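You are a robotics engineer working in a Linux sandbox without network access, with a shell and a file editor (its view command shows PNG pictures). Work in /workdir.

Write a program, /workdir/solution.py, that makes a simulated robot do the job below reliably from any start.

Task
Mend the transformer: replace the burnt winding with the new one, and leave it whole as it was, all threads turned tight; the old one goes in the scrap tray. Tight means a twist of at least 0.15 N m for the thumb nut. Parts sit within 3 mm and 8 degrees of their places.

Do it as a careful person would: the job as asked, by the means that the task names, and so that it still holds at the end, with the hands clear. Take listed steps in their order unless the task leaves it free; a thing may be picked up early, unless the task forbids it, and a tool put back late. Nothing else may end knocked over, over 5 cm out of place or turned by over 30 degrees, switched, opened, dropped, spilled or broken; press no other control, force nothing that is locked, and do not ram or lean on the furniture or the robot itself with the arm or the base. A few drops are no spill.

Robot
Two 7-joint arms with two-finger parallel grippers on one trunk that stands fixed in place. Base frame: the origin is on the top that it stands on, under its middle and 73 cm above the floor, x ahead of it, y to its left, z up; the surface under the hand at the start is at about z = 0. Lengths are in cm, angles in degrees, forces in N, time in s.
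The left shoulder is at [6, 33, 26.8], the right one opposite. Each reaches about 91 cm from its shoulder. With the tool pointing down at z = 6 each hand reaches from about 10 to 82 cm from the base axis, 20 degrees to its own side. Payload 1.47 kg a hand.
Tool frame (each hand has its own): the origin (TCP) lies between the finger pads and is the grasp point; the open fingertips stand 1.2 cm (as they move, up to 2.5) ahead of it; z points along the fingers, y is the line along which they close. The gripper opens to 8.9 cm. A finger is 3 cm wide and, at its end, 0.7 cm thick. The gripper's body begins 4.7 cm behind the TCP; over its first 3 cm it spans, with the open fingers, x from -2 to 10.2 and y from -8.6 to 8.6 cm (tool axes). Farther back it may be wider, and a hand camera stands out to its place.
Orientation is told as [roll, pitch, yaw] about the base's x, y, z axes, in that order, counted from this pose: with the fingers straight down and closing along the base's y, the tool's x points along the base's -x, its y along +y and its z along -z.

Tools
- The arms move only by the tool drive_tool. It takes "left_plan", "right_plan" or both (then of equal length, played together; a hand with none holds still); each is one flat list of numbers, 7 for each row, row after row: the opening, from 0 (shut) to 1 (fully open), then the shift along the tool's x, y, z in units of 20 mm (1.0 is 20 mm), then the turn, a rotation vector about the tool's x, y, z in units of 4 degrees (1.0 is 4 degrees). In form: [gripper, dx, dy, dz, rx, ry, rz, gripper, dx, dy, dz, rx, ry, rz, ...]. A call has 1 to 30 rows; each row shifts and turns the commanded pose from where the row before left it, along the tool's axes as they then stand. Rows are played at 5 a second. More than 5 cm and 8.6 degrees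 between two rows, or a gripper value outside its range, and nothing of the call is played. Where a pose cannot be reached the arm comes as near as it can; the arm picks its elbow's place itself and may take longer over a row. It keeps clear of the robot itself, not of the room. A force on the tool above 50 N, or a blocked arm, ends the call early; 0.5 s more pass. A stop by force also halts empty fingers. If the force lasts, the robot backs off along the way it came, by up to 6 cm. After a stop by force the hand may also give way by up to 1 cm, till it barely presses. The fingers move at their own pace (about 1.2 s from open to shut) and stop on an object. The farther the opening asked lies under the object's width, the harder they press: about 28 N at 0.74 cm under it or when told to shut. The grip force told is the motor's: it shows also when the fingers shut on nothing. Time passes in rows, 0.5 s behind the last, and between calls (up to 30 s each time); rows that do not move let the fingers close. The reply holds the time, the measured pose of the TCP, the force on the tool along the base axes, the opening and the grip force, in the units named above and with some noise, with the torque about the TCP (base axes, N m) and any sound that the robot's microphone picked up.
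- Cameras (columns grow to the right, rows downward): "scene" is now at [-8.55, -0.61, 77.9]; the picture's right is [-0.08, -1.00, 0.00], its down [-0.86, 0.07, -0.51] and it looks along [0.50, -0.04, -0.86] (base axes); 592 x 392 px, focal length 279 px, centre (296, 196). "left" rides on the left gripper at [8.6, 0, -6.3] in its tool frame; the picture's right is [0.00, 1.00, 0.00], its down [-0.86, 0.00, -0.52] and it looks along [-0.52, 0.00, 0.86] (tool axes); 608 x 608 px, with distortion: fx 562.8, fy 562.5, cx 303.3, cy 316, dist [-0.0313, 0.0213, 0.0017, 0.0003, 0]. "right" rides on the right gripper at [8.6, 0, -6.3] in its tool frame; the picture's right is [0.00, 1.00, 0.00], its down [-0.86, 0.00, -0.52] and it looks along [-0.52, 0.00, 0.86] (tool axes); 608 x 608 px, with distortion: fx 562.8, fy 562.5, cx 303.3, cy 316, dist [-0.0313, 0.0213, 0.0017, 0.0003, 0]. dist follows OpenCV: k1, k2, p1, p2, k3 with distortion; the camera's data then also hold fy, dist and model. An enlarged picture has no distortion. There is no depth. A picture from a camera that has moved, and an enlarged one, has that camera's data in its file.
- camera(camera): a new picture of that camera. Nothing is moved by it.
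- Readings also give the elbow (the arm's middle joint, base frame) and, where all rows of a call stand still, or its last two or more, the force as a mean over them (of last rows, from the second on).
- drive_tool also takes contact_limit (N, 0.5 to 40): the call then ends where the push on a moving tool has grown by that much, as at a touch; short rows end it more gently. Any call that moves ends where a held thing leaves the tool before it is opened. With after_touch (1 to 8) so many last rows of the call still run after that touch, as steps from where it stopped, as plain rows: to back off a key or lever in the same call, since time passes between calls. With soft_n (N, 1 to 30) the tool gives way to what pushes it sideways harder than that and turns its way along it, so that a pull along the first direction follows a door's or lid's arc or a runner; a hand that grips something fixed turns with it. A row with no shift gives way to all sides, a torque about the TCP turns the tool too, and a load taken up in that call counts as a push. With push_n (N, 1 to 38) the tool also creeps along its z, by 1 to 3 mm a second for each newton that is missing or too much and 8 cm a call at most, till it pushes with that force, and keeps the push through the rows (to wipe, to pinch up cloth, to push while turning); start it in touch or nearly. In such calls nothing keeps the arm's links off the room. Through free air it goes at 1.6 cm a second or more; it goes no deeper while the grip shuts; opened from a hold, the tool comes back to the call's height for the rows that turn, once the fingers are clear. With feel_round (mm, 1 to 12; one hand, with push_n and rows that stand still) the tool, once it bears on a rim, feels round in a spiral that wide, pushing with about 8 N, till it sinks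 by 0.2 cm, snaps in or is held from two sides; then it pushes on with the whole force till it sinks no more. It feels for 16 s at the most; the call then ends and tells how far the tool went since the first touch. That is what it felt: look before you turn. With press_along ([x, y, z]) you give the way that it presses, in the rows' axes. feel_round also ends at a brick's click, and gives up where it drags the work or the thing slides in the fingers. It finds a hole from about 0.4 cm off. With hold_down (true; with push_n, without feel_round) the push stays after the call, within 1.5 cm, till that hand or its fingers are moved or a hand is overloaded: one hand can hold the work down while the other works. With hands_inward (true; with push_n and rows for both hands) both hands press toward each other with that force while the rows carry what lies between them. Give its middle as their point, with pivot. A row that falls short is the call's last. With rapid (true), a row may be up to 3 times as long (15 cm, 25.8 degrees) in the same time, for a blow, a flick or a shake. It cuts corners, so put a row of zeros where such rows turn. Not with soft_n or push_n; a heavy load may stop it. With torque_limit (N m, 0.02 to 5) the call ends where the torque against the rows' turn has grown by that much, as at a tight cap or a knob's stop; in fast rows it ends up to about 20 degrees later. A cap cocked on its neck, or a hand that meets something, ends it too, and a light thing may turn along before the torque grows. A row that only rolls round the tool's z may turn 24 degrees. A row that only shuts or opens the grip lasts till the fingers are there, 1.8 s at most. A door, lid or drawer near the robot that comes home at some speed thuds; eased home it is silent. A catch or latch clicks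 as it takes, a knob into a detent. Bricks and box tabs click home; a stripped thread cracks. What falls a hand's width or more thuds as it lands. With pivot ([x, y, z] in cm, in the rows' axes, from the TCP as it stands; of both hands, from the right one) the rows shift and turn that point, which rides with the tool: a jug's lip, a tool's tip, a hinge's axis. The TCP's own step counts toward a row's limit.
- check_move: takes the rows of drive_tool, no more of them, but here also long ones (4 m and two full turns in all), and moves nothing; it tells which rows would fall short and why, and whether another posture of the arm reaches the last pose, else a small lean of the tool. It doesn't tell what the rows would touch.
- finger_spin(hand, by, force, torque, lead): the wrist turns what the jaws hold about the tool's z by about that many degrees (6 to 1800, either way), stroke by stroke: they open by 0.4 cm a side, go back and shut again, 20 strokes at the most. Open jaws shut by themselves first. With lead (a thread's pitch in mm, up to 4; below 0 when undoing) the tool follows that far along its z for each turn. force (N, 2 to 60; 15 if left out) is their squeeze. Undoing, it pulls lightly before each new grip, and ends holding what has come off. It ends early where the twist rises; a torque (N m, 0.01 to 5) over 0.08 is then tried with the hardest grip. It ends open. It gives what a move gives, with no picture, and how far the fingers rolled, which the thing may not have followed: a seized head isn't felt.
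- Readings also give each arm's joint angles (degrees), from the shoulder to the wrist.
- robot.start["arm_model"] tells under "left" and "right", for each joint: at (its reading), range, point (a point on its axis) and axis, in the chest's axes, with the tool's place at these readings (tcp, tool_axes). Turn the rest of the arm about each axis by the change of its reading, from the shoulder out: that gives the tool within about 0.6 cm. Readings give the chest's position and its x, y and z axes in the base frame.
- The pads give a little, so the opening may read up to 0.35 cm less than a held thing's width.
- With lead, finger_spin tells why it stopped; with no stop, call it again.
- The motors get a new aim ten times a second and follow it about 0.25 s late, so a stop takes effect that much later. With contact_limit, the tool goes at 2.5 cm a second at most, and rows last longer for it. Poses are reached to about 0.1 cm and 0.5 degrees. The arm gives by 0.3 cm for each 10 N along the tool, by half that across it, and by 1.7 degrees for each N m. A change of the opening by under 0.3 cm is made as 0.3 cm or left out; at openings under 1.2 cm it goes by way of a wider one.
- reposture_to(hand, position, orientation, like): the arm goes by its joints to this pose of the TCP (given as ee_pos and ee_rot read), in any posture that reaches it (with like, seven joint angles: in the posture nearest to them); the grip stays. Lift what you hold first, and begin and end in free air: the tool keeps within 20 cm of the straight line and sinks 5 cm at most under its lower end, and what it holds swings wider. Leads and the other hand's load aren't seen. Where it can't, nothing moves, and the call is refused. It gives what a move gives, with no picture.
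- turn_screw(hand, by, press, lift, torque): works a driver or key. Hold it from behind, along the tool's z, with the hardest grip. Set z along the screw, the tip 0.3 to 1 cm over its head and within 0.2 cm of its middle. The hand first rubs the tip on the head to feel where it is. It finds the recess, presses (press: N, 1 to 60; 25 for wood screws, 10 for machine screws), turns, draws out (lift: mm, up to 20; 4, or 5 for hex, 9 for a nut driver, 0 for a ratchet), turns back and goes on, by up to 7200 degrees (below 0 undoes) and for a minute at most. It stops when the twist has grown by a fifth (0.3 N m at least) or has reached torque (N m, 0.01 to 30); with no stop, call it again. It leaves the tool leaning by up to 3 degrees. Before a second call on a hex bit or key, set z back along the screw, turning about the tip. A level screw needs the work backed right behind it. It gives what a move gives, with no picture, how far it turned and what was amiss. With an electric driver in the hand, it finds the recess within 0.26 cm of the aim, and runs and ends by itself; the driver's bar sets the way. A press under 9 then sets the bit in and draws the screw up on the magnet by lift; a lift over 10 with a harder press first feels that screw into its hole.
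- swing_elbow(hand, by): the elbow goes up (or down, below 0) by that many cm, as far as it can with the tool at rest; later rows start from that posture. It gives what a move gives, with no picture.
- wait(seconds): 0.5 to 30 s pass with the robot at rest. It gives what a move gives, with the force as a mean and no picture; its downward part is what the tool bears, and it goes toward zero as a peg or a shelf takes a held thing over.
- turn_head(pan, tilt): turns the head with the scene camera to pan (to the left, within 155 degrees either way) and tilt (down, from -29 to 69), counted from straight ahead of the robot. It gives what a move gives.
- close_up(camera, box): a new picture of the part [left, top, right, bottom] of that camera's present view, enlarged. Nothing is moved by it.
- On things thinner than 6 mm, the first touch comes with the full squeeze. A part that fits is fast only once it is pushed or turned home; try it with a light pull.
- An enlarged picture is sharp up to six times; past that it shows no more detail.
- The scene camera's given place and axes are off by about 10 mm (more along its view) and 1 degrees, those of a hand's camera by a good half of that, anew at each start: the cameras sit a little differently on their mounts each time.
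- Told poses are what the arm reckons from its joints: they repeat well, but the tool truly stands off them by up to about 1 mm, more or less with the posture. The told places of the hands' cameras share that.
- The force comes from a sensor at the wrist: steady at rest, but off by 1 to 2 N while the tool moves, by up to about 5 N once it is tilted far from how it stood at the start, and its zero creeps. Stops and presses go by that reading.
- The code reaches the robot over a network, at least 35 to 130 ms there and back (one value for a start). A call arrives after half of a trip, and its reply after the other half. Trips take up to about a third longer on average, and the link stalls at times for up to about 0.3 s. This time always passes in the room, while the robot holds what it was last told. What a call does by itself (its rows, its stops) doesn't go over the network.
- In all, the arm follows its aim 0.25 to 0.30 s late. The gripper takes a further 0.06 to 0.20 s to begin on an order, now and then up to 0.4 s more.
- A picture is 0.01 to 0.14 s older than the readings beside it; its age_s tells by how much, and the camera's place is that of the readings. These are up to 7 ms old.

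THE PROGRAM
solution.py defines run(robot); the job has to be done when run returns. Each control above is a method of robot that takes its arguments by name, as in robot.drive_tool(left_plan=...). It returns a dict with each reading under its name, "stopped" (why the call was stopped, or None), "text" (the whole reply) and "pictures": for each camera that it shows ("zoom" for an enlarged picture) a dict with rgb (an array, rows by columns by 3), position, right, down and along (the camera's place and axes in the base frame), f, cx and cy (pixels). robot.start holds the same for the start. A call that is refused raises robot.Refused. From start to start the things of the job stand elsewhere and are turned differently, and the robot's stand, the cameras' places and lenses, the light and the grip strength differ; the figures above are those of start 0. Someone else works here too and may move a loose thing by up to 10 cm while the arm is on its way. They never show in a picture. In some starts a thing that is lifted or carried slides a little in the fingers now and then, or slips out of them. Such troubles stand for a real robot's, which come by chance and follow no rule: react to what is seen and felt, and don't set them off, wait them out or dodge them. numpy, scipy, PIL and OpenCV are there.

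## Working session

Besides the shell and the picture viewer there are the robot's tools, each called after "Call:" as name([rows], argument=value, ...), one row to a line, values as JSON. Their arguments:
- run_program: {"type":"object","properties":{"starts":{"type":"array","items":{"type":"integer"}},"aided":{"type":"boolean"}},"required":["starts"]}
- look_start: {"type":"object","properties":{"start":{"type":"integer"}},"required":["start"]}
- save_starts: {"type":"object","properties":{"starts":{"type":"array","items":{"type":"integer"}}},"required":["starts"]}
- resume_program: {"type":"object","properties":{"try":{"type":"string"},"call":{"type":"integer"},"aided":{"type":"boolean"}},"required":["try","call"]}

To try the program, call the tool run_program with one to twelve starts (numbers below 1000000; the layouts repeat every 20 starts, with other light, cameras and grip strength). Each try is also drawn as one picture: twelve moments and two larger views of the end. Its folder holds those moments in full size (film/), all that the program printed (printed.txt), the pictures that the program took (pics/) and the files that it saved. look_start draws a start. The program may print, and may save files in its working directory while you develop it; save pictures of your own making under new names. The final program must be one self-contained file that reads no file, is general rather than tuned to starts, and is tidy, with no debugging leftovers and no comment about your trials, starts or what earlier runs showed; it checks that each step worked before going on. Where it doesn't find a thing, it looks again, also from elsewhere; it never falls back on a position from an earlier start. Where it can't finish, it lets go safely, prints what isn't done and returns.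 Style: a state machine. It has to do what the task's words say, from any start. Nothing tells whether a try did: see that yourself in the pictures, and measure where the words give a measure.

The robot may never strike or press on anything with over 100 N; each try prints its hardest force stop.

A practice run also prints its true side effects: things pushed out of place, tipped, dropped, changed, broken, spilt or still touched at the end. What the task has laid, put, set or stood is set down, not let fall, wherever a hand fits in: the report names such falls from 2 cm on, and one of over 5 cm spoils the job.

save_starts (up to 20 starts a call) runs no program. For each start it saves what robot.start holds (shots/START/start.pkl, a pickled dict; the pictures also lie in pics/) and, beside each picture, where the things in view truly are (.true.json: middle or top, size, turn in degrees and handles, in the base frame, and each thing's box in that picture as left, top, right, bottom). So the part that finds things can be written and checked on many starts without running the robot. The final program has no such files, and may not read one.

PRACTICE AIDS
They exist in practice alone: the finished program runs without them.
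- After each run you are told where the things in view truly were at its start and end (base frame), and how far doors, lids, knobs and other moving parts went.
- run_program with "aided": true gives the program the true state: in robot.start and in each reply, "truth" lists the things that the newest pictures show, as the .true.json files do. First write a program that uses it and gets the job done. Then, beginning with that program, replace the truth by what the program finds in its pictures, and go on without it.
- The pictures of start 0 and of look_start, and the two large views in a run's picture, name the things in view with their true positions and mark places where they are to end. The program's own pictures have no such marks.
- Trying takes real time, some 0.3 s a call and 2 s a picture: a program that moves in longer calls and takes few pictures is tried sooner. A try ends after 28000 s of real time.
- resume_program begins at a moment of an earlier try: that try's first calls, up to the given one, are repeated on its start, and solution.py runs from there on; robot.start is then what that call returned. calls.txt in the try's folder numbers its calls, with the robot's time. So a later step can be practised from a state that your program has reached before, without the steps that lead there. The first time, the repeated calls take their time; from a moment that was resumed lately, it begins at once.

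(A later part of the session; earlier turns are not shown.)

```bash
            goal = shift(*(scene.tray.pose - before)[:2, 3]) @ goal
        worker.nudge(raised(goal, hover))
        if worker.touch_down(goal, 3) > 0.8 and seen and self.setbacks_in(State.SET_DOWN) < 3:
            under = scene.cells_under(Body(part.shape, goal @ worker.in_hand), 1.0)
            scene.heights[under] = 0.0 if scrap else LOOSE_TOP
            raise Setback(f"the {part.name} does not reach the bench")
        worker.release("tray" if scrap else "loose")
        part.pose = settled(part.kind, part.pose)
        self.scrapped |= scrap
        if not scrap and not (seen and part.stands):
            part.place = "lost"
        worker.withdraw()
        return State.CHOOSE

    def line_up(self, part, goal):
        """Bring the held part just over its seat by eye; gives the tool's pose for the part at home."""
        scene, worker = self.scene, self.worker
        spin = turn(z=heading(inv(scene.seat(part)) @ goal @ worker.in_hand))
        hover, low = self.hand.aim[2, 3] - goal[2, 3], part.kind.rim + 0.7
        for _ in range(6):
            view = worker.look()
            worker.sight(scene.frame, view)
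            worker.trusts_grip = worker.check_grip(view)
            if not worker.holds_squarely():
                raise Setback(f"the {part.name} does not sit well in the fingers")
            before, goal = goal, scene.seat(part) @ spin @ inv(worker.in_hand)
            worker.nudge(raised(goal, hover))
            if gap(before, goal) < 0.3:
                if hover < low + 0.8:
                    break
                worker.creep(raised(goal, hover := low))
        return goal

    def insert(self):
        scene, worker, hand, part = self.scene, self.worker, self.hand, self.worker.held
        seat = scene.seat(part)
        hover = worker.safe_height(seat[:3, 3]) - seat[2, 3]
        options = [Option(0.0, seat @ turn(z=spin) @ inv(worker.in_hand), part.kind.width)
                   for spin in range(0, 360, part.kind.period or 15)]
        first, last = self.wrist_span(part) if part.kind is NUT else (0, 0)
        for option in options if part.kind is NUT else ():
            option.cost = abs(hand.wrist_at(option.pose) - first - 5)
        goal = worker.best_of(options, part, lambda pose: raised(pose, hover)).pose
        worker.travel(raised(goal, hover))
        goal = self.line_up(part, goal)
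        worker.trusts_grip = self.setbacks_in(State.INSERT) % 2 == 0
        if worker.touch_down(goal, 5) > 0.25:
            hand.play([hand.aim] * 2, push_n=8, feel_round=4)
            worker.check_hold()
            if hand.pose[2, 3] - goal[2, 3] > 0.25:
                raise Setback(f"the {part.name} does not go home")
        if part.kind is NUT:
            self.start_thread(part, last)
        worker.release("frame")
        worker.withdraw()
        if part.kind is not NUT and not worker.sight(part, worker.look()):
            part.place = "lost"
        return State.CHOOSE

    # ending

    def inspect(self):
        """Look the finished work over: the scrap in the tray, and the nuts down on the bar."""
        scene, worker = self.scene, self.worker
        for view in islice(worker.look_round(scene.tray.pose[:3, 3]), 1):
            worker.sight(scene.tray, view)
            worker.sight(scene.burnt, view)
        if not scene.in_tray(scene.burnt):
            scene.burnt.place = "lost"
            raise Setback("the burnt winding is not in the tray")
        views = list(worker.look_round(scene.frame.pose[:3, 3]))
        scene.frame.pose, merit = scene.examine(scene.frame, scene.frame.pose, views)
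        if merit < SEEN:
            scene.frame.place = "lost"
            raise Setback("the transformer is not where it was")
        for nut in scene.parts[-2:]:
            nut.pose, merit = fit(NUT.shape, scene.seat(nut), views, scene.bodies(nut), (0.1, 0.1, 1, 1, 1, 1))
            height = nut.pose[2, 3] - scene.seat(nut)[2, 3]
            if merit > SEEN and height > 0.35:
                self.thing, nut.tight, nut.thread = nut, False, min(height, THREAD)
                return State.UNSCREW
        self.inspected = True
        return State.FINISH

    def recover(self):
        """Let go of what is stuck, get clear, and where there was no way, look for one."""
        scene, worker, hand, thing = self.scene, self.worker, self.hand, self.thing
        if not worker.held and hand.opening == 0:
            hand.grip(min(FULL_OPENING, max(hand.width, 2.0) + FINGER_PLAY))
        worker.withdraw()
        if thing is scene.burnt and thing.place == "loose" and scene.in_tray(thing):
            thing.place, self.scrapped = "tray", True
        elif isinstance(self.trouble, NoWay) and self.stowed:
            hand.draw_in()
            hand.reposture(tool_pose(*SURVEY[0]))
            if thing and scene.calibrated:
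                list(worker.look_round((thing if thing.place == "loose" else scene.frame).pose[:3, 3]))
        return State.CHOOSE

    def give_up(self):
        """Put down what is held: in a good place if there is one, else gently where it is."""
        worker, hand = self.worker, self.hand
        try:
            if worker.held:
                self.set_down()
        finally:
            if worker.held:
                hand.rise(-hand.aim[2, 3], stride=0.5, contact_limit=3)
                worker.release("lost")
        return State.FINISH

    def finish(self):
        scene = self.scene
        if not self.inspected:
            undone = ["the burnt winding is not in the tray"] * (scene.burnt.place != "tray")
            undone += [f"the {part.name} is not on the frame" for part in scene.parts[1:] if part.place != "frame"]
            undone += [f"the {nut.name} is not known to be tight" for nut in scene.parts[-2:] if not nut.tight]
            print("Not done:", "; ".join(undone) or "the work could not be looked over")
            self.hand.grip(min(FULL_OPENING, self.hand.width + FINGER_PLAY))
            self.worker.withdraw()
        self.worker.travel(tool_pose(*SURVEY[0]))
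        return State.DONE


def run(robot):
    Job(robot).run()
E
python3 - <<'E'
p='/workdir/dev/src/d_hand.py'; s=open(p).read()
s=s.replace('''    def __init__(self, robot, side):
        self.robot, self.side, self.reading = robot, side, robot.start''','''    def __init__(self, robot, side, reading):
        self.robot, self.side, self.reading = robot, side, reading''')
open(p,'w').write(s)
p='/workdir/dev/src/f_moves.py'; s=open(p).read()
s=s.replace('Hand(robot, "right")','Hand(robot, "right", robot.start)')
open(p,'w').write(s)
p='/workdir/dev/hooks.py'; s=open(p).read()
s=s.replace("[_cmp(thing.name,thing.kind,p) for p in r[:2]]","[_cmp(thing.name,thing.kind,p) for p,_ in r[:1]]")
s=s.replace("""_f(r[:3,3]),_f(tool_angles(r)),'wrist %.0f room %.2f'%(s.hand.wrist_at(r),s.room_at(r,part.kind.width+FINGER_PLAY,s.scene.obstacles(part)))))""","""_f(r.pose[:3,3]),_f(tool_angles(r.pose)),'w %.2f play %.1f cost %.0f wrist %.0f room %.2f'%(r.width,r.play,r.cost,s.hand.wrist_at(r.pose),room_at(r,s.scene.obstacles(part)))))""")
s=s.replace("_spy=Spy(robot); job=Job(_spy); job.run(); log('end real %.0f'%(time.time()-_t0))","import resource\n    _spy=Spy(robot); job=Job(_spy); job.run(); log('end real %.0f cpu %.0f mem %d'%(time.time()-_t0,time.process_time(),resource.getrusage(0).ru_maxrss/1e3))")
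open(p,'w').write(s)
E
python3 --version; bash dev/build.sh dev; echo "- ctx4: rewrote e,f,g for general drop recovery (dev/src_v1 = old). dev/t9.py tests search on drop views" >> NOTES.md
```

```text
Python 3.13.15
1971 solution.py
```

```bash
cd /workdir && ls dev dev/src && cat dev/build.sh && wc -l dev/src/*.py && cat dev/src/a_head.py dev/src/b_shapes.py
```

```text
dev:
base.py
build.sh
dropper.py
dump.py
e1.py
e10.py
e11.py
e2.py
e3.py
e4.py
e5.py
e6.py
e7.py
e8.py
e9.py
ev.sh
h6.py
hooks.py
mont.py
mounts.pkl
shapefit.py
spy.py
src
src_v1
t10.py
t11.py
t4.py
t5.py
t6.py
t7.py
t8.py
t9.py
vt.py
x_collect.py

dev/src:
a_head.py
b_shapes.py
c_sight.py
d_hand.py
e_scene.py
f_moves.py
g_job.py
#!/bin/bash
cd /workdir
cat dev/src/*.py > solution.py
if [ "$1" = dev ]; then (echo; cat dev/spy.py dev/hooks.py $2) >> solution.py; fi
python3 -c "import ast;ast.parse(open('solution.py').read())" && python3 -c "import solution" && wc -l solution.py; rm -rf __pycache__
  138 dev/src/a_head.py
  243 dev/src/b_shapes.py
  314 dev/src/c_sight.py
  136 dev/src/d_hand.py
  256 dev/src/e_scene.py
  305 dev/src/f_moves.py
  502 dev/src/g_job.py
 1894 total
"""Mend the line output transformer: swap its burnt winding for the new one.

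Lengths are in cm and angles in degrees; poses are 4 x 4 matrices in the base frame.
"""
import heapq
import math
from collections import Counter
from dataclasses import dataclass, field
from enum import Enum, auto
from functools import cached_property, lru_cache
from itertools import islice, product

import cv2
import numpy as np
from scipy import ndimage
from scipy.optimize import least_squares
from scipy.spatial import cKDTree
from scipy.spatial.transform import Rotation


class Setback(Exception):
    """A step did not work; the state machine looks again and retries."""


class NoWay(Setback):
    """The hand has no room or no reach for a step, as far as is known."""


# ---------------------------------------------------------------- geometry

def wrap(angle, period=360.0):
    return (angle + period / 2) % period - period / 2


def shift(x=0.0, y=0.0, z=0.0):
    pose = np.eye(4)
    pose[:3, 3] = x, y, z
    return pose


def turn(x=0.0, y=0.0, z=0.0):
    """Roll, pitch and yaw about fixed axes, in that order."""
    (cx, sx), (cy, sy), (cz, sz) = ((math.cos(angle), math.sin(angle)) for angle in map(math.radians, (x, y, z)))
    return np.array([[cz * cy, cz * sy * sx - sz * cx, cz * sy * cx + sz * sx, 0.0],
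                     [sz * cy, sz * sy * sx + cz * cx, sz * sy * cx - cz * sx, 0.0],
                     [-sy, cy * sx, cy * cx, 0.0], [0.0, 0.0, 0.0, 1.0]])


def angles_of(pose):
    """The inverse of turn."""
    return [math.degrees(math.atan2(pose[2, 1], pose[2, 2])), -math.degrees(math.asin(np.clip(pose[2, 0], -1, 1))),
            heading(pose)]


def motion(step):
    """The pose for a shift and a rotation vector."""
    pose = shift(*step[:3])
    pose[:3, :3] = Rotation.from_rotvec(step[3:], degrees=True).as_matrix()
    return pose


def step_of(pose):
    return np.r_[pose[:3, 3], Rotation.from_matrix(pose[:3, :3]).as_rotvec(degrees=True)]


def inv(pose):
    return np.linalg.inv(pose)


def carry(pose, points):
    return np.asarray(points, float) @ pose[:3, :3].T + pose[:3, 3]


def heading(pose):
    return math.degrees(math.atan2(pose[1, 0], pose[0, 0]))


def lean(pose):
    return math.degrees(math.acos(np.clip(pose[2, 2], -1, 1)))


def gap(a, b):
    return float(np.linalg.norm(a[:3, 3] - b[:3, 3]))


def alike(a, b, distance, angle):
    return gap(a, b) < distance and np.sum(a[:3, :3] * b[:3, :3]) > 1 + 2 * math.cos(math.radians(angle))


def level(pose):
    return shift(*pose[:2, 3]) @ turn(z=heading(pose))


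def raised(pose, height):
    return shift(z=height) @ pose


def backed(pose, distance):
    """The tool drawn back along its fingers."""
    return pose @ shift(z=-distance)


def turned(pose, angle, point):
    """The pose turned about the upright through the point."""
    return shift(*point) @ turn(z=angle) @ shift(*-point) @ pose


def squared(pose, direction):
    """The pose turned about its own z until its x points most nearly along direction."""
    local = direction @ pose[:3, :3]
    return pose @ turn(z=math.degrees(math.atan2(local[1], local[0])))


def tool_pose(position, yaw, tilt=0.0, cant=0.0):
    """Fingers down and turned by yaw; cant slopes the line along which they close, tilt lifts the camera."""
    return shift(*position) @ turn(z=yaw) @ turn(x=cant) @ turn(y=180 + tilt)


def yaw_and_cant(across):
    """The angles at which the fingers close along that direction."""
    return math.degrees(math.atan2(-across[0], across[1])), math.degrees(math.asin(np.clip(across[2], -1, 1)))


def tool_angles(pose):
    yaw, cant = yaw_and_cant(pose[:3, 1])
    return yaw, math.degrees(math.atan2(pose[2, 0], -pose[2, 2])), cant


def slant(pose):
    """How far the fingers are from pointing straight down."""
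    return 180 - lean(pose)


def fingertip(opening):
    """How far the fingertips stand ahead of the TCP; they swing on 5.5 cm links."""
    return math.sqrt(5.5 ** 2 - (opening / 2 - 0.9) ** 2) - 3.0


# ---------------------------------------------------------------- shapes

ARM_LENGTH = 40.0


def disc(radius, x=0.0, y=0.0, corners=32, phase=0.0):
    angles = np.radians(phase + 360 * np.arange(corners) / corners)
    return np.c_[x + radius * np.cos(angles), y + radius * np.sin(angles)]


def oblong(length, width, x=0.0, y=0.0, radius=0.0):
    corners = np.array([[1, 1], [-1, 1], [-1, -1], [1, -1]]) * [length / 2 - radius, width / 2 - radius]
    if not radius:
        return corners + [x, y]
    return np.vstack([disc(radius, x + cx, y + cy, 16, 90 * k)[:5] for k, (cx, cy) in enumerate(corners)])


def along_outline(outline, spacing):
    """Evenly spaced points on an outline, with its direction there."""
    sides = np.roll(outline, -1, 0) - outline
    lengths = np.linalg.norm(sides, axis=1)
    ends = np.cumsum(lengths)
    count = max(16, round(ends[-1] / spacing))
    places = (np.arange(count) + 0.5) * ends[-1] / count
    side = np.searchsorted(ends, places)
    directions = sides[side] / lengths[side, None]
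    return outline[side] + directions * (places - ends[side] + lengths[side])[:, None], directions


def bounding_lines(outline):
    sides = np.roll(outline, -1, 0) - outline
    normals = np.c_[sides[:, 1], -sides[:, 0]] / np.linalg.norm(sides, axis=1)[:, None]
    return normals, np.sum(normals * outline, 1)


def passage(normals, offsets, origin, rays):
    """Where each ray enters and leaves a convex region, in shares of its length."""
    rates = rays @ normals.T
    rates[np.abs(rates) < 1e-9] = 1e-9
    shares = (offsets - normals @ origin) / rates
    return np.where(rates < 0, shares, -np.inf).max(1), np.where(rates > 0, shares, np.inf).min(1)


class Prism:
    """A convex outline drawn up from low to high, less its holes; marks are lines on its ends."""

    def __init__(self, outline, low, high, colour=None, holes=(), marks=(), weight=1.0):
        self.outline, self.low, self.high = outline, low, high
        self.colour, self.holes, self.marks, self.weight = colour, holes, marks, weight
        self.walls = bounding_lines(outline)
        self.hole_walls = [bounding_lines(hole) for hole in holes]
        rims = [along_outline(line, 0.2) for line in (outline, *holes, *marks)]
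        self.rim = np.vstack([np.c_[p, np.full(len(p), z)] for p, _ in rims for z in (high, low)])
        self.rim_direction = np.vstack([np.c_[d, np.zeros(len(d))] for _, d in rims for _ in (0, 1)])
        self.corners = np.vstack([np.c_[outline, np.full(len(outline), z)] for z in (low, high)])

    def edges(self, eye):
        """Points and directions of the rims and of the upright edges that show from eye."""
        normals, offsets = self.walls
        facing = normals @ eye[:2] > offsets
        shown = facing != np.roll(facing, 1) if len(facing) > 6 else facing | np.roll(facing, 1)
        heights = np.arange(self.low + 0.1, self.high, 0.2)
        upright = np.array([[*corner, z] for corner in self.outline[shown] for z in heights]).reshape(-1, 3)
        return (np.vstack([self.rim, upright]),
                np.vstack([self.rim_direction, np.tile([0, 0, 1], (len(upright), 1))]))

    def skin(self, spacing):
        """Points spread over the outside."""
        ring, _ = along_outline(self.outline, spacing)
        ring = np.vstack([ring, self.outline]) if len(self.outline) <= 6 else ring
        heights = np.linspace(self.low, self.high, 2 + int((self.high - self.low) / spacing))
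        low, high = self.outline.min(0), self.outline.max(0)
        grid = np.mgrid[low[0] + spacing / 2:high[0]:spacing, low[1] + spacing / 2:high[1]:spacing]
        ends = np.c_[grid.reshape(2, -1).T, np.full(grid[0].size, (self.low + self.high) / 2)]
        ends = ends[self.distance(ends) < 0, :2]
        return np.vstack([np.c_[ring, np.full(len(ring), z)] for z in heights]
                         + [np.c_[ends, np.full(len(ends), z)] for z in (self.low, self.high)])

    def hit(self, eye, rays, margin):
        """The share of each ray at which it meets the prism (grown by margin), or infinity."""
        slab = np.array([[1.0], [-1.0]]), np.array([self.high, -self.low]) + margin
        enter, leave = passage(*slab, eye[2:], rays[:, 2:])
        side_in, side_out = passage(self.walls[0], self.walls[1] + margin, eye[:2], rays[:, :2])
        enter, leave = np.maximum(enter, side_in), np.minimum(leave, side_out)
        for normals, offsets in self.hole_walls:
            hole_in, hole_out = passage(normals, offsets - margin, eye[:2], rays[:, :2])
            enter = np.where((hole_in <= enter) & (enter < hole_out), hole_out, enter)
        return np.where((enter < leave) & (leave > 0), enter, np.inf)

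    def distance(self, points):
        """How far the points are outside; below zero within."""
        side = (points[:, :2] @ self.walls[0].T - self.walls[1]).max(1)
        for normals, offsets in self.hole_walls:
            side = np.maximum(side, (offsets - points[:, :2] @ normals.T).min(1))
        return np.maximum(side, np.maximum(points[:, 2] - self.high, self.low - points[:, 2]))

    def moved(self, offset, weight):
        outline, *lines = (line + offset[:2] for line in (self.outline, *self.holes, *self.marks))
        return Prism(outline, self.low + offset[2], self.high + offset[2], self.colour,
                     lines[:len(self.holes)], lines[len(self.holes):], self.weight * weight)


@dataclass(eq=False)
class Body:
    shape: list
    pose: np.ndarray

    def distance(self, points):
        local = carry(inv(self.pose), points)
        return np.min([prism.distance(local) for prism in self.shape], 0)

    def skin(self, spacing):
        return carry(self.pose, np.vstack([prism.skin(spacing) for prism in self.shape]))

    def corners(self):
        return carry(self.pose, np.vstack([prism.corners for prism in self.shape]))

    def lowest(self):
        return float(self.corners()[:, 2].min())


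@lru_cache(64)
def finger_shape(opening):
    """Both fingers in the tool's frame."""
    tip = fingertip(opening)
    return [Prism(oblong(3.0, thickness, 0, side * (opening + thickness) / 2), -5.0, tip - back)
            for side in (1, -1) for thickness, back in ((0.72, 0.0), (1.3, 1.4), (2.8, 4.2))]


@lru_cache(64)
def gripper_shape(opening):
    """Fingers, links, camera and body, each with the room that it passes through on its way in."""
    return [*(Prism(prism.outline, -ARM_LENGTH, prism.high) for prism in finger_shape(opening)),
            Prism(oblong(4.0, max(11.0, opening + 8.4)), -ARM_LENGTH, -4.7),
            Prism(oblong(8.2, 4.4, 6.1), -ARM_LENGTH, -4.7),
            Prism(disc(4.2, corners=8), -ARM_LENGTH, -7.7)]


@lru_cache(64)
def gripper_corners(opening):
    """The gripper's corners, each with the height that it should keep above the bench."""
    corners = np.vstack([prism.corners for prism in gripper_shape(opening)])
    return corners, np.where(corners[:, 2] > -4.0, 0.08, 0.9)


def headroom(pose, opening):
    """How much lower the gripper might go over the bare bench."""
    corners, margins = gripper_corners(opening)
    return pose[2, 3] + float((corners @ pose[2, :3] - margins).min())


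# ---------------------------------------------------------------- the things of the job

@dataclass
class Pinch:
    """A way to take a thing: the point between the fingers and the line along which they close."""
    middle: tuple
    across: tuple
    width: float
    depth: float            # how far past the middle the fingertips may go


@dataclass(eq=False)
class Kind:
    """A sort of thing, with its origin under its middle. The first prism is the one that tells it."""
    shape: list
    period: float = 0.0     # the turn after which it looks the same, 0 if round
    two_sided: bool = False
    pinches: list = ()      # the first is the one for work on the frame
    rim: float = 0.0        # how far above its seat it meets what it goes onto
    rests: dict = field(default_factory=lambda: {0: 0})     # turns about its x at which it lies, with their play

    @property
    def width(self):
        return self.pinches[0].width

    @cached_property
    def middle(self):
        return Body(self.shape[:1], np.eye(4)).corners().mean(0)

    @cached_property
    def size(self):
        return np.ptp(self.shape[0].outline, axis=0)

    def about_middle(self, roll, pitch=0.0, yaw=0.0):
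        return turn(roll, pitch, yaw) @ shift(*-self.middle)

    def flipped(self, pose):
        return pose @ shift(*self.middle) @ self.about_middle(180)

    def resting(self, roll, yaw=0.0):
        """The pose in which it touches the bench when turned over by roll, its middle on the z axis."""
        pose = self.about_middle(roll, 0.0, yaw)
        return raised(pose, -Body(self.shape, pose).lowest())

    @cached_property
    def landings(self):
        """(quarter turns from upright, degrees left to settle, pose) for each way to stand it on the bench."""
        return [(abs(wrap(roll, 180 if self.two_sided else 360)) / 90, abs(off), self.resting(roll + off))
                for roll, play in self.rests.items() for off in sorted({0, play, -play, play / 2, -play / 2})]


def diameters(height, width, depth):
    return [Pinch((0, 0, height), turn(z=angle)[:3, 0], width, depth) for angle in range(0, 180, 15)]


def winding_kind(colour):
    return Kind([Prism(disc(2.6), 0.9, 2.5, colour, [disc(1.03)], [disc(2.2)]),
                 Prism(disc(1.03), 0.0, 3.4, "brown", [disc(0.8)], weight=0.6)],
                two_sided=True, pinches=diameters(1.7, 5.2, 0.8), rim=1.55, rests={0: 12, 180: 12, 90: 6, -90: 6})


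STUD, LEG, STUD_TOP = 6.0, 2.2, 10.6
PITCH, THREAD = 0.1, 0.6
ALONG, ACROSS, UP = np.eye(3)
FRAME = Kind([Prism(oblong(15.0, 6.8), 1.55, 2.0, "brown"),
              Prism(oblong(16.95, 10.85), 0.0, 1.55, weight=0.3),
              Prism(oblong(6.15, 1.75), 2.0, 3.4, "grey", weight=0.3),
              Prism(disc(1.4, -LEG), 3.75, 6.45, "brown", [disc(1.03, -LEG)]),
              Prism(disc(1.03, -LEG), 3.4, 6.8, "brown", [disc(0.78, -LEG)]),
              *[Prism(disc(0.7, x), 3.4, 4.95, "grey", weight=0.5) for x in (LEG, -LEG)],
              *[Prism(disc(0.555, x, corners=6, phase=30), 2.0, 8.6) for x in (STUD, -STUD)],
              *[Prism(disc(0.3, x), 8.6, STUD_TOP - 0.05) for x in (STUD, -STUD)]], period=360)
TRAY = Kind([Prism(oblong(9.6, 12.6, radius=0.8), 0.0, 0.4, "red", weight=0.0),
             Prism(oblong(10.0, 13.0, radius=1.0), 0.0, 2.5, "red", [oblong(9.4, 12.4, radius=0.7)])], period=180)
NUT = Kind([Prism(disc(1.272), 0.4, 1.4, "brass", [disc(0.305)]),
            Prism(disc(0.6), 0.0, 0.4, "brass", [disc(0.305)], weight=0.5)],
           pinches=diameters(0.9, 2.55, 0.6), rim=1.0, rests={0: 20, 90: 12, -90: 12, 180: 20})
BAR = Kind([Prism(oblong(14.4, 2.0), 0.0, 1.0, "silver", [disc(0.385, STUD), disc(0.385, -STUD)])],
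           period=180, two_sided=True, rim=2.0, rests={0: 52, 180: 52, 90: 0, -90: 0},
           pinches=[Pinch((x, 0, 0.5), across, width, 0.35)
                    for across, width in ((ACROSS, 2.0), (UP, 1.0)) for x in (0, -3, 3, -6, 6)])
CORE = Kind([Prism(oblong(6.15, 1.76), 2.22, 3.55, "grey"),
             *[Prism(disc(0.69, x), 0.0, 2.22, "grey") for x in (LEG, -LEG)]],
            period=180, rim=1.8, rests={0: 5, 90: 20, -90: 20, 180: 20},
            pinches=[*(Pinch((x, 0, 2.9), ACROSS, 1.8, 0.6) for x in (0, -LEG, LEG)),
                     Pinch((0, 0, 2.9), ALONG, 6.15, 0.6),
                     *(Pinch((x, 0, 1.78), UP, 3.55, 0.6) for x in (-LEG, LEG))])
COLLAR = Kind([Prism(disc(2.405), 0.0, 0.8, "red", [disc(1.16)])],
              two_sided=True, pinches=diameters(0.4, 4.8, 0.25), rim=0.9, rests={0: 45, 180: 45, 90: 0, -90: 0})
BURNT_WINDING, NEW_WINDING = winding_kind("sooty"), winding_kind("cream")
```

```bash
cd /workdir && cat dev/src/c_sight.py dev/src/d_hand.py
```

```text
# ---------------------------------------------------------------- pictures

DIRECTIONS = 12
FAINT_EDGE = 0.006
FEWEST_POINTS = 25
# The least and the most warmth, greenness and lightness of each colour, counted from the bench's.
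COLOURS = {
    "bench": ((-0.09, -0.03, -1.3), (0.09, 0.03, 0.7)),
    "brown": ((0.7, -0.18, -9.0), (1.9, 0.14, 0.15)),
    "red": ((0.55, -9.0, -9.0), (9.0, -0.15, 9.0)),
    "brass": ((0.7, 0.12, -9.0), (9.0, 9.0, 9.0)),
    "cream": ((0.35, 0.005, -0.9), (1.1, 0.22, 9.0)),
    "silver": ((0.15, -0.06, -0.9), (0.55, 0.04, 9.0)),
    "grey": ((0.17, -0.09, -1.8), (0.7, 0.02, 0.15)),
    "sooty": ((0.3, -0.2, -9.0), (1.3, 0.05, -0.1)),
}
GLINTING = ("brass", "cream", "silver")


def sample(image, pixels):
    flat = np.asarray(pixels, np.float32).reshape(-1, 2)
    grid = np.resize(flat, (len(flat) // 256 + 1, 256, 2))
    values = cv2.remap(image, grid, None, cv2.INTER_LINEAR).reshape(-1, *image.shape[2:])
    return values[:len(flat)].reshape(np.shape(pixels)[:-1] + image.shape[2:])


def patches(mask, width):
    """How much more of the mask lies in a patch of that width, in pixels, than round it."""
    small = cv2.resize(mask, None, fx=0.25, fy=0.25, interpolation=cv2.INTER_AREA)
    inner, outer = (cv2.GaussianBlur(small, (0, 0), width * share) for share in (0.07, 0.2))
    return cv2.resize(np.maximum(inner - outer, 0), mask.shape[::-1])


def commonest_tint(views):
    tints = np.vstack([view.tint[::6, ::6].reshape(-1, 3) for view in views])
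    tint = np.median(tints, 0)
    for radius in (0.2, 0.1, 0.05):
        apart = np.linalg.norm(tints[:, :2] - tint[:2], axis=1)
        tint = np.median(tints[apart <= max(radius, apart.min())], 0)
    return tint


@dataclass
class Mount:
    """How the hand camera truly sits, relative to its told place, and how it sees the bench."""
    pose: np.ndarray = field(default_factory=lambda: np.eye(4))
    bench: np.ndarray = field(default_factory=lambda: np.zeros(3))


class View:
    """A picture from the hand camera, freed of distortion, with the tool's pose at the time."""

    def __init__(self, picture, tool, opening, mount):
        self.lens = np.array([[picture["f"], 0, picture["cx"]],
                              [0, picture.get("fy", picture["f"]), picture["cy"]], [0, 0, 1]])
        rgb = cv2.undistort(np.asarray(picture["rgb"]), self.lens, np.asarray(picture.get("dist", [0.0] * 5)))
        rgb = cv2.GaussianBlur(rgb.astype(np.float32) / 255, (0, 0), 0.9)
        self.size = np.array(rgb.shape[1::-1])
        self.told = shift(*picture["position"])
        axes = np.c_[picture["right"], picture["down"], picture["along"]]
        self.told[:3, :3] = Rotation.from_matrix(axes).as_matrix()
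        self.tool, self.mount, self.slack = tool, mount, Mount()
        self.fingers = Body(finger_shape(opening), tool)
        tone = np.sqrt(rgb + 0.02)
        grey = tone.mean(2, keepdims=True)
        tone = grey + 2.0 * (tone - grey)
        self.slopes = [cv2.Sobel(tone, -1, *order, scale=1 / 8) for order in ((1, 0), (0, 1))]
        red, green, blue = np.moveaxis(np.log(rgb + 0.03), 2, 0)
        self.tint = np.dstack([red - blue, green - (red + blue) / 2, (red + green + blue) / 3])
        self.glare = rgb.min(2) > 0.92
        self.masks, self.edge_maps = {}, {}

    @property
    def camera(self):
        return self.told @ self.mount.pose @ self.slack.pose

    def project(self, points):
        local = carry(inv(self.camera), points)
        return local[..., :2] / np.maximum(local[..., 2:], 1e-3) * np.diag(self.lens)[:2] + self.lens[:2, 2]

    def rays(self, pixels):
        flat = (np.asarray(pixels, float) - self.lens[:2, 2]) / np.diag(self.lens)[:2]
        return np.concatenate([flat, np.ones_like(flat[..., :1])], -1) @ self.camera[:3, :3].T

    def at_height(self, pixels, height):
        eye, rays = self.camera[:3, 3], self.rays(pixels)
        return eye + rays * (height - eye[2]) / np.minimum(rays[..., 2:], -0.05)

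    def scale(self, point):
        """Pixels to the cm at that point."""
        return self.lens[0, 0] / np.linalg.norm(point - self.camera[:3, 3])

    def within(self, pixels, border=6):
        return ((pixels > border) & (pixels < self.size - 1 - border)).all(-1)

    def shows(self, points, bodies, margin=-0.02):
        """Which points are in the picture and hidden neither by the bodies nor by the fingers."""
        shown = self.within(self.project(points))
        for body, grown in [(self.fingers, 0.08)] + [(body, margin) for body in bodies]:
            back = inv(body.pose)
            eye = carry(back, self.camera[:3, 3])
            rays = carry(back, points) - eye
            for prism in body.shape:
                shown[shown] = prism.hit(eye, rays[shown], grown) > 1
        return shown

    def mask(self, colour):
        if colour not in self.masks:
            low, high = (np.add(bound, self.mount.bench) for bound in COLOURS[colour])
            mask = ((self.tint > low) & (self.tint < high)).all(2)
            self.masks[colour] = mask | self.glare if colour in GLINTING else mask
        return self.masks[colour].astype(np.float32)

    def cover(self, prism, pose):
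        """The pixels that the prism covers, with a small margin."""
        hull = cv2.convexHull(np.clip(self.project(carry(pose, prism.corners)), -1e4, 1e4).astype(np.int32))
        image = cv2.fillConvexPoly(np.zeros(self.glare.shape, np.uint8), hull, 1)
        return cv2.polylines(image, [hull], True, 1, 7) > 0

    def unexplained(self, colour, bodies):
        """Where the picture has that colour although neither the fingers nor the bodies account for it."""
        mask = self.mask(colour)
        for prism in self.fingers.shape:
            mask[self.cover(prism, self.tool)] = 0
        for body in bodies:
            for prism in body.shape:
                if prism.colour:
                    mask[self.cover(prism, body.pose) & (self.mask(prism.colour) > 0)] = 0
        return mask

    def likeness(self, body, others):
        """The share of the body's visible faces that has the colour it should."""
        corners = np.clip(self.project(body.corners()), 0, self.size)
        low, high = corners.min(0), corners.max(0)
        pixels = np.mgrid[low[0]:high[0]:40j, low[1]:high[1]:40j].reshape(2, -1).T
        back = inv(body.pose)
        eye, rays = carry(back, self.camera[:3, 3]), self.rays(pixels) @ back[:3, :3].T
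        depths = np.array([prism.hit(eye, rays, -0.08) for prism in body.shape])
        met = np.isfinite(depths.min(0))
        met[met] = self.shows(carry(body.pose, eye + rays[met] * depths.min(0)[met, None]), others, 0.1)
        colours = np.array([prism.colour or "" for prism in body.shape])[depths.argmin(0)]
        shares = [sample(self.mask(colour), pixels[met & (colours == colour)])
                  for colour in set(colours[met]) - {""}]
        return float(np.concatenate(shares).mean()) if shares else 0.0

    def strength(self, pixels, normals):
        """How steeply the colour changes along the normals."""
        across, down = (sample(slope, pixels) for slope in self.slopes)
        nx, ny = normals[..., :1], normals[..., 1:]
        steep = np.linalg.norm(across * nx + down * ny, axis=-1)
        return np.maximum(steep - 0.7 * np.linalg.norm(down * nx - across * ny, axis=-1), 0)

    def edge_map(self, slop):
        """For each direction and each slop-th pixel, how clearly an edge runs that way close by."""
        if slop not in self.edge_maps:
            across, down = self.slopes
            xx, xy, yy = (across ** 2).sum(2), (across * down).sum(2), (down ** 2).sum(2)
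            power = np.hypot(xx - yy, 2 * xy)
            clear = power / (power + (2 * FAINT_EDGE) ** 2)
            direction = np.arctan2(2 * xy, xx - yy)
            around = cv2.getStructuringElement(cv2.MORPH_ELLIPSE, (2 * slop + 1,) * 2)
            maps = (clear * np.maximum(np.cos(direction - 2 * math.pi * k / DIRECTIONS), 0) ** 6
                    for k in range(DIRECTIONS))
            self.edge_maps[slop] = np.array(
                [cv2.blur(cv2.dilate(one, around), (slop + 1,) * 2)[::slop, ::slop].copy() for one in maps])
        return self.edge_maps[slop]


class Trace:
    """The edges of a body that a view should show, and where it does show them."""

    def __init__(self, body, view, others):
        self.body, self.view = body, view
        eye = carry(inv(body.pose), view.camera[:3, 3])
        edges = [(*prism.edges(eye), prism.weight) for prism in body.shape if prism.weight]
        points, directions = (np.vstack([edge[k] for edge in edges]) for k in (0, 1))
        weights = np.concatenate([np.full(len(edge[0]), edge[2]) for edge in edges])
        shown = view.shows(carry(body.pose, points), [body, *others])
        self.points, self.directions, self.weights = points[shown], directions[shown], weights[shown]

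    def __len__(self):
        return len(self.points)

    def pixels(self):
        start = self.view.project(carry(self.body.pose, self.points))
        run = self.view.project(carry(self.body.pose, self.points + 0.01 * self.directions)) - start
        return start, run[:, ::-1] * [1, -1] / np.maximum(np.linalg.norm(run, axis=1), 1e-6)[:, None]

    def search(self, spread):
        """For each point, the distance in pixels to the likeliest edge nearby, and its clearness."""
        pixels, normals = self.pixels()
        steps = np.arange(-math.ceil(2 * spread) - 2, math.ceil(2 * spread) + 3.0)
        line = pixels[:, None] + steps[:, None] * normals[:, None]
        beside = normals[:, None, ::-1] * [1.5, -1.5]
        profile = np.mean([self.view.strength(line + k * beside, normals[:, None]) for k in (-1, 0, 1)], 0)
        before, here, after = profile[:, :-2], profile[:, 1:-1], profile[:, 2:]
        offsets = steps[1:-1] + np.clip(0.5 * (after - before) / (2 * here - before - after + 1e-9), -0.5, 0.5)
        clear = (here >= before) * (here > after) * here ** 2 / (here ** 2 + FAINT_EDGE ** 2)
        merit = clear * np.exp(-0.5 * (offsets / spread) ** 2)
        best = np.arange(len(merit)), merit.argmax(1)
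        return offsets[best], merit[best] * self.weights

    def gradients(self):
        """How the edge points move, in pixels along their normals, with the body and with the camera."""
        _, normals = self.pixels()
        relative = inv(self.view.camera) @ self.body.pose
        local = carry(relative, self.points)
        scaled = normals * self.view.lens[0, 0] / local[:, 2:]
        by_camera = np.c_[scaled, -np.sum(scaled * local[:, :2], 1) / local[:, 2]]
        by_body = by_camera @ relative[:3, :3]
        return (np.c_[by_body, np.radians(np.cross(self.points, by_body))],
                -np.c_[by_camera, np.radians(np.cross(local, by_camera))])

    def scores(self, edges, slop, radius):
        """How well the trace lies on the edge map for each shift within radius, in steps of slop pixels."""
        pixels, normals = (part[::1 + len(self) // 250] for part in self.pixels())
        weights = self.weights[::1 + len(self) // 250]
        steps = np.arange(-radius, radius + 1)
        bins = np.round(np.arctan2(normals[:, 1], normals[:, 0]) * DIRECTIONS / math.pi).astype(int) % DIRECTIONS
        columns, rows = (np.clip(np.round(pixels[:, k, None] / slop).astype(int) + steps, 0, edges.shape[2 - k] - 1)
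                         for k in (0, 1))
        found = edges[bins[:, None, None], rows[:, :, None], columns[:, None, :]]
        return np.tensordot((weights / weights.sum()).astype(np.float32), found, 1)

    def support(self):
        """The share of the trace that lies on edges, with all directions counting alike."""
        _, normals = self.pixels()
        found, sought = (np.linalg.det(normals.T * weights @ normals + 0.01 * np.eye(2))
                         for weights in (self.search(1.5)[1], self.weights))
        return math.sqrt(found / sought)


def adjust(traces, freedom, spreads=(4, 3, 2, 1.5, 1.2, 1.0)):
    """Move bodies and mounts until the traces lie on the pictures' edges.

    freedom lists (body or mount, how far it may plausibly be off in six directions, the axes of these).
    """
    slots = {id(item): slice(6 * k, 6 * k + 6) for k, (item, _, _) in enumerate(freedom)}
    stiffness = np.zeros((6 * len(freedom),) * 2)
    for item, leeway, axes in freedom:
        local = inv(axes) @ item.pose
        to_axes = np.kron(np.eye(2), local[:3, :3])
        to_axes[:3, 3:] = np.radians(np.cross(local[:3, 3], local[:3, :3].T).T)
        stiffness[slots[id(item)], slots[id(item)]] = to_axes.T / np.maximum(leeway, 1e-3) ** 2 @ to_axes
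    moved = np.zeros(len(stiffness))
    for spread in spreads:
        matrix, pull = stiffness.copy(), -stiffness @ moved
        for trace in filter(len, traces):
            offsets, merit = trace.search(spread)
            by_body, by_camera = trace.gradients()
            rates = np.zeros((len(trace), len(moved)))
            for item, part in ((trace.body, by_body), (trace.view.mount, by_camera), (trace.view.slack, by_camera)):
                if id(item) in slots:
                    rates[:, slots[id(item)]] = part
            weighted = rates.T * merit * 0.15
            matrix += weighted @ rates
            pull += weighted @ offsets
        step = np.linalg.solve(matrix, pull)
        moved += step
        for item, _, _ in freedom:
            item.pose = item.pose @ motion(step[slots[id(item)]])


def rating(body, views, others):
    """How well the pictures bear the body out, in edges and in colour, from 0 to 1."""
    traces = [trace for view in views if len(trace := Trace(body, view, others)) >= FEWEST_POINTS]
    merits = [trace.support() * min(1.0, trace.view.likeness(body, others) / 0.6) for trace in traces]
    return float(np.average(merits, weights=list(map(len, traces)))) if traces else 0.0


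def evidence(body, views, others):
    """The edges of the body that the pictures show, less those that they fail to show."""
    traces = filter(len, (Trace(body, view, others) for view in views))
    return sum(np.sum(trace.search(1.5)[1] - 0.35 * trace.weights) for trace in traces)


def matches(shape, guesses, reach, views, others=(), rise=0.0, masks=None):
    """The guessed poses, each shifted by up to reach and rise to suit the edges (on the masks), the best first."""
    middle = Body(shape, guesses[0]).corners().mean(0)
    scale = max(view.scale(middle) for view in views)
    slop = 4 if masks or reach * scale > 40 else 2
    counts = [math.floor(span * scale / slop) for span in (reach, reach, rise)]
    offsets = np.mgrid[tuple(slice(-count, count + 1) for count in counts)].reshape(3, -1).T * slop / scale
    shifts = [(view.project(middle + offsets) - view.project(middle)) / slop for view in views]
    radius = math.ceil(np.abs(shifts).max())
    maps = [view.edge_map(slop) for view in views]
    if masks:
        maps = [edges * (0.3 + 0.7 * cv2.dilate(masks[view], np.ones((11, 11)))[::slop, ::slop])
                for view, edges in zip(views, maps)]
    found = []
    for guess in guesses:
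        total, points = np.zeros(len(offsets)), FEWEST_POINTS
        for view, edges, moved in zip(views, maps, shifts):
            if len(trace := Trace(Body(shape, guess), view, others)):
                total += len(trace) * sample(trace.scores(edges, slop, radius), moved + radius)
                points += len(trace)
        found.append((total.max() / points, shift(*offsets[total.argmax()]) @ guess))
    return [pose for _, pose in sorted(found, key=lambda pair: -pair[0])]


def fit(shape, pose, views, others, leeway, axes=None):
    """The pose close by at which the pictures show the shape, and its rating."""
    body = Body(shape, pose)
    for spreads in ((6, 4, 3, 2), (2, 1.5, 1.2, 1.0)):
        pivot = shift(*body.pose[:3, 3]) if axes is None else axes
        adjust([Trace(body, view, others) for view in views], [(body, leeway, pivot)], spreads)
    return body.pose, rating(body, views, others)


def find_near(shape, guesses, reach, view, others, leeway, axes=None):
    """The pose within reach of one of the guesses at which the picture shows the shape, and its rating."""
    return fit(shape, matches(shape, guesses, reach, [view], others)[0], [view], others, leeway, axes)


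# ---------------------------------------------------------------- the arm

FULL_OPENING = 8.9
WRIST_RANGE = 140.0
NEAREST_REACH = 20.0
HIGH = 36.0


class Hand:
    """One arm. It keeps track of the commanded pose, which the rows build on."""

    def __init__(self, robot, side, reading):
        self.robot, self.side, self.reading = robot, side, reading
        self.mirror = 1 if side == "right" else -1
        self.shoulder = np.array([6.0, -33.0 * self.mirror, 26.8])
        self.aim, self.opening = self.pose, self.width

    def read(self, name):
        return self.reading[f"{self.side}_{name}"]

    @property
    def pose(self):
        return shift(*self.read("ee_pos")) @ turn(*self.read("ee_rot")) @ turn(y=180)

    @property
    def width(self):
        return self.read("grip_width")

    def azimuth(self, point):
        return math.degrees(math.atan2(point[1] - self.shoulder[1], point[0] - self.shoulder[0]))

    def wrist(self, point, yaw):
        """The wrist angle that this yaw takes at this place; also the yaw for a wrist angle."""
        return wrap(self.azimuth(point) - yaw + 180)

    def wrist_at(self, pose):
        return self.wrist(pose[:3, 3], tool_angles(pose)[0])

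    def radius(self, point):
        return float(np.linalg.norm(point[:2] - self.shoulder[:2]))

    def within_radii(self, point, least, most):
        """The nearest point at the same height that lies between these distances from the shoulder."""
        radius = self.radius(point)
        return point + (point - self.shoulder) * (1, 1, 0) * (np.clip(radius, least, most) / radius - 1)

    def rows(self, poses):
        plan, last = [], self.aim
        for pose in poses:
            step = step_of(inv(last) @ pose)
            plan += [min(1.0, self.opening / FULL_OPENING), *(step[:3] / 2), *(step[3:] / 4)]
            last = pose
        return {f"{self.side}_plan": [float(number) for number in plan]}

    def straight(self, start, goal, stride=4.0):
        step = step_of(inv(start) @ goal)
        count = max(1, math.ceil(np.linalg.norm(step[:3]) / stride),
                    math.ceil(np.linalg.norm(step[3:]) / 8))
        return [start @ motion(step * (k + 1) / count) for k in range(count)]

    def route(self, start, goal):
        """Poses on the way to goal that keep off the shoulder and the wrist within its range."""
        ends = [np.r_[pose[:3, 3], self.wrist_at(pose), tool_angles(pose)[1:]] for pose in (start, goal)]
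        nearest = min(NEAREST_REACH, *map(self.radius, ends))
        poses, last = [], start
        for share in np.linspace(0, 1, 121)[1:]:
            *point, wrist, tilt, cant = ends[0] + share * (ends[1] - ends[0])
            point = self.within_radii(np.array(point), nearest, math.inf)
            pose = tool_pose(point, self.wrist(point, wrist), tilt, cant)
            step = step_of(inv(last) @ pose)
            if np.linalg.norm(step[:3]) > 3.4 or np.linalg.norm(step[3:]) > 5.8:
                poses.append(last := pose)
        return poses + self.straight(last, goal)

    def reaches(self, poses):
        if len(poses) > 30:
            poses = [poses[round(k)] for k in np.linspace(0, len(poses) - 1, 30)]
        return "every row is in reach" in self.robot.check_move(**self.rows(poses))["text"]

    def play(self, poses, free=True, **limits):
        """Follow the poses; tells whether the move ran to its end."""
        for first in range(0, len(poses), 30):
            part = poses[first:first + 30]
            path = [self.aim] + part
            self.reading = self.robot.drive_tool(**self.rows(part), **limits)
            self.aim = part[-1]
            if "the measured one" in self.reading["text"]:
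                self.aim = self.pose
                return False
            if self.reading["stopped"]:
                along = [p for a, b in zip(path, path[1:]) for p in [a] + self.straight(a, b, 0.04)]
                self.aim = min(along, key=lambda pose: np.linalg.norm(
                    step_of(inv(pose) @ self.pose) * [1, 1, 1, 0.1, 0.1, 0.1]))
                return False
            if "out of reach" in self.reading["text"]:
                self.aim = self.pose
                raise NoWay("the arm fell short")
            if "push_n" in limits:
                self.aim = shift(*(self.pose - self.aim)[:3, 3]) @ self.aim
            elif free:
                self.aim = self.aim @ motion(0.5 * step_of(inv(self.aim) @ self.pose))
        return True

    def line(self, goal, stride=4.0, rest=0, **limits):
        return self.play(self.straight(self.aim, goal, stride) + [goal] * rest, **limits)

    def rise(self, height, **limits):
        return self.line(raised(self.aim, height), **limits)

    def roll(self, angle, stride=24.0, **limits):
        count = math.ceil(abs(angle) / stride)
        return self.play([self.aim @ turn(z=angle * (k + 1) / count) for k in range(count)], **limits)

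    def grip(self, opening):
        self.opening = opening
        self.play([self.aim], free=False)

    def pause(self, seconds):
        self.reading = self.robot.wait(seconds=seconds)

    def draw_in(self):
        """Up and in, so that the arm has room to change its posture."""
        self.rise(max(0.0, HIGH + 1 - self.aim[2, 3]))
        self.line(shift(*self.within_radii(self.aim[:3, 3], 0, 30) - self.aim[:3, 3]) @ self.aim)

    def reposture(self, goal, swivel=0.0):
        """Go to goal with the elbow up and the wrist unwound; swivel turns the shoulder under it."""
        like = [self.mirror * self.azimuth(goal[:3, 3]) - swivel, 0.0, swivel, 95.0, 0.0, 90.0,
                self.mirror * self.wrist_at(goal)]
        self.reading = self.robot.reposture_to(hand=self.side, position=goal[:3, 3].tolist(),
                                               orientation=angles_of(goal @ turn(y=180)), like=like)
        self.aim = self.pose
        if gap(self.aim, goal) > 2:
            raise Setback(f"the {self.side} arm was held up")
```

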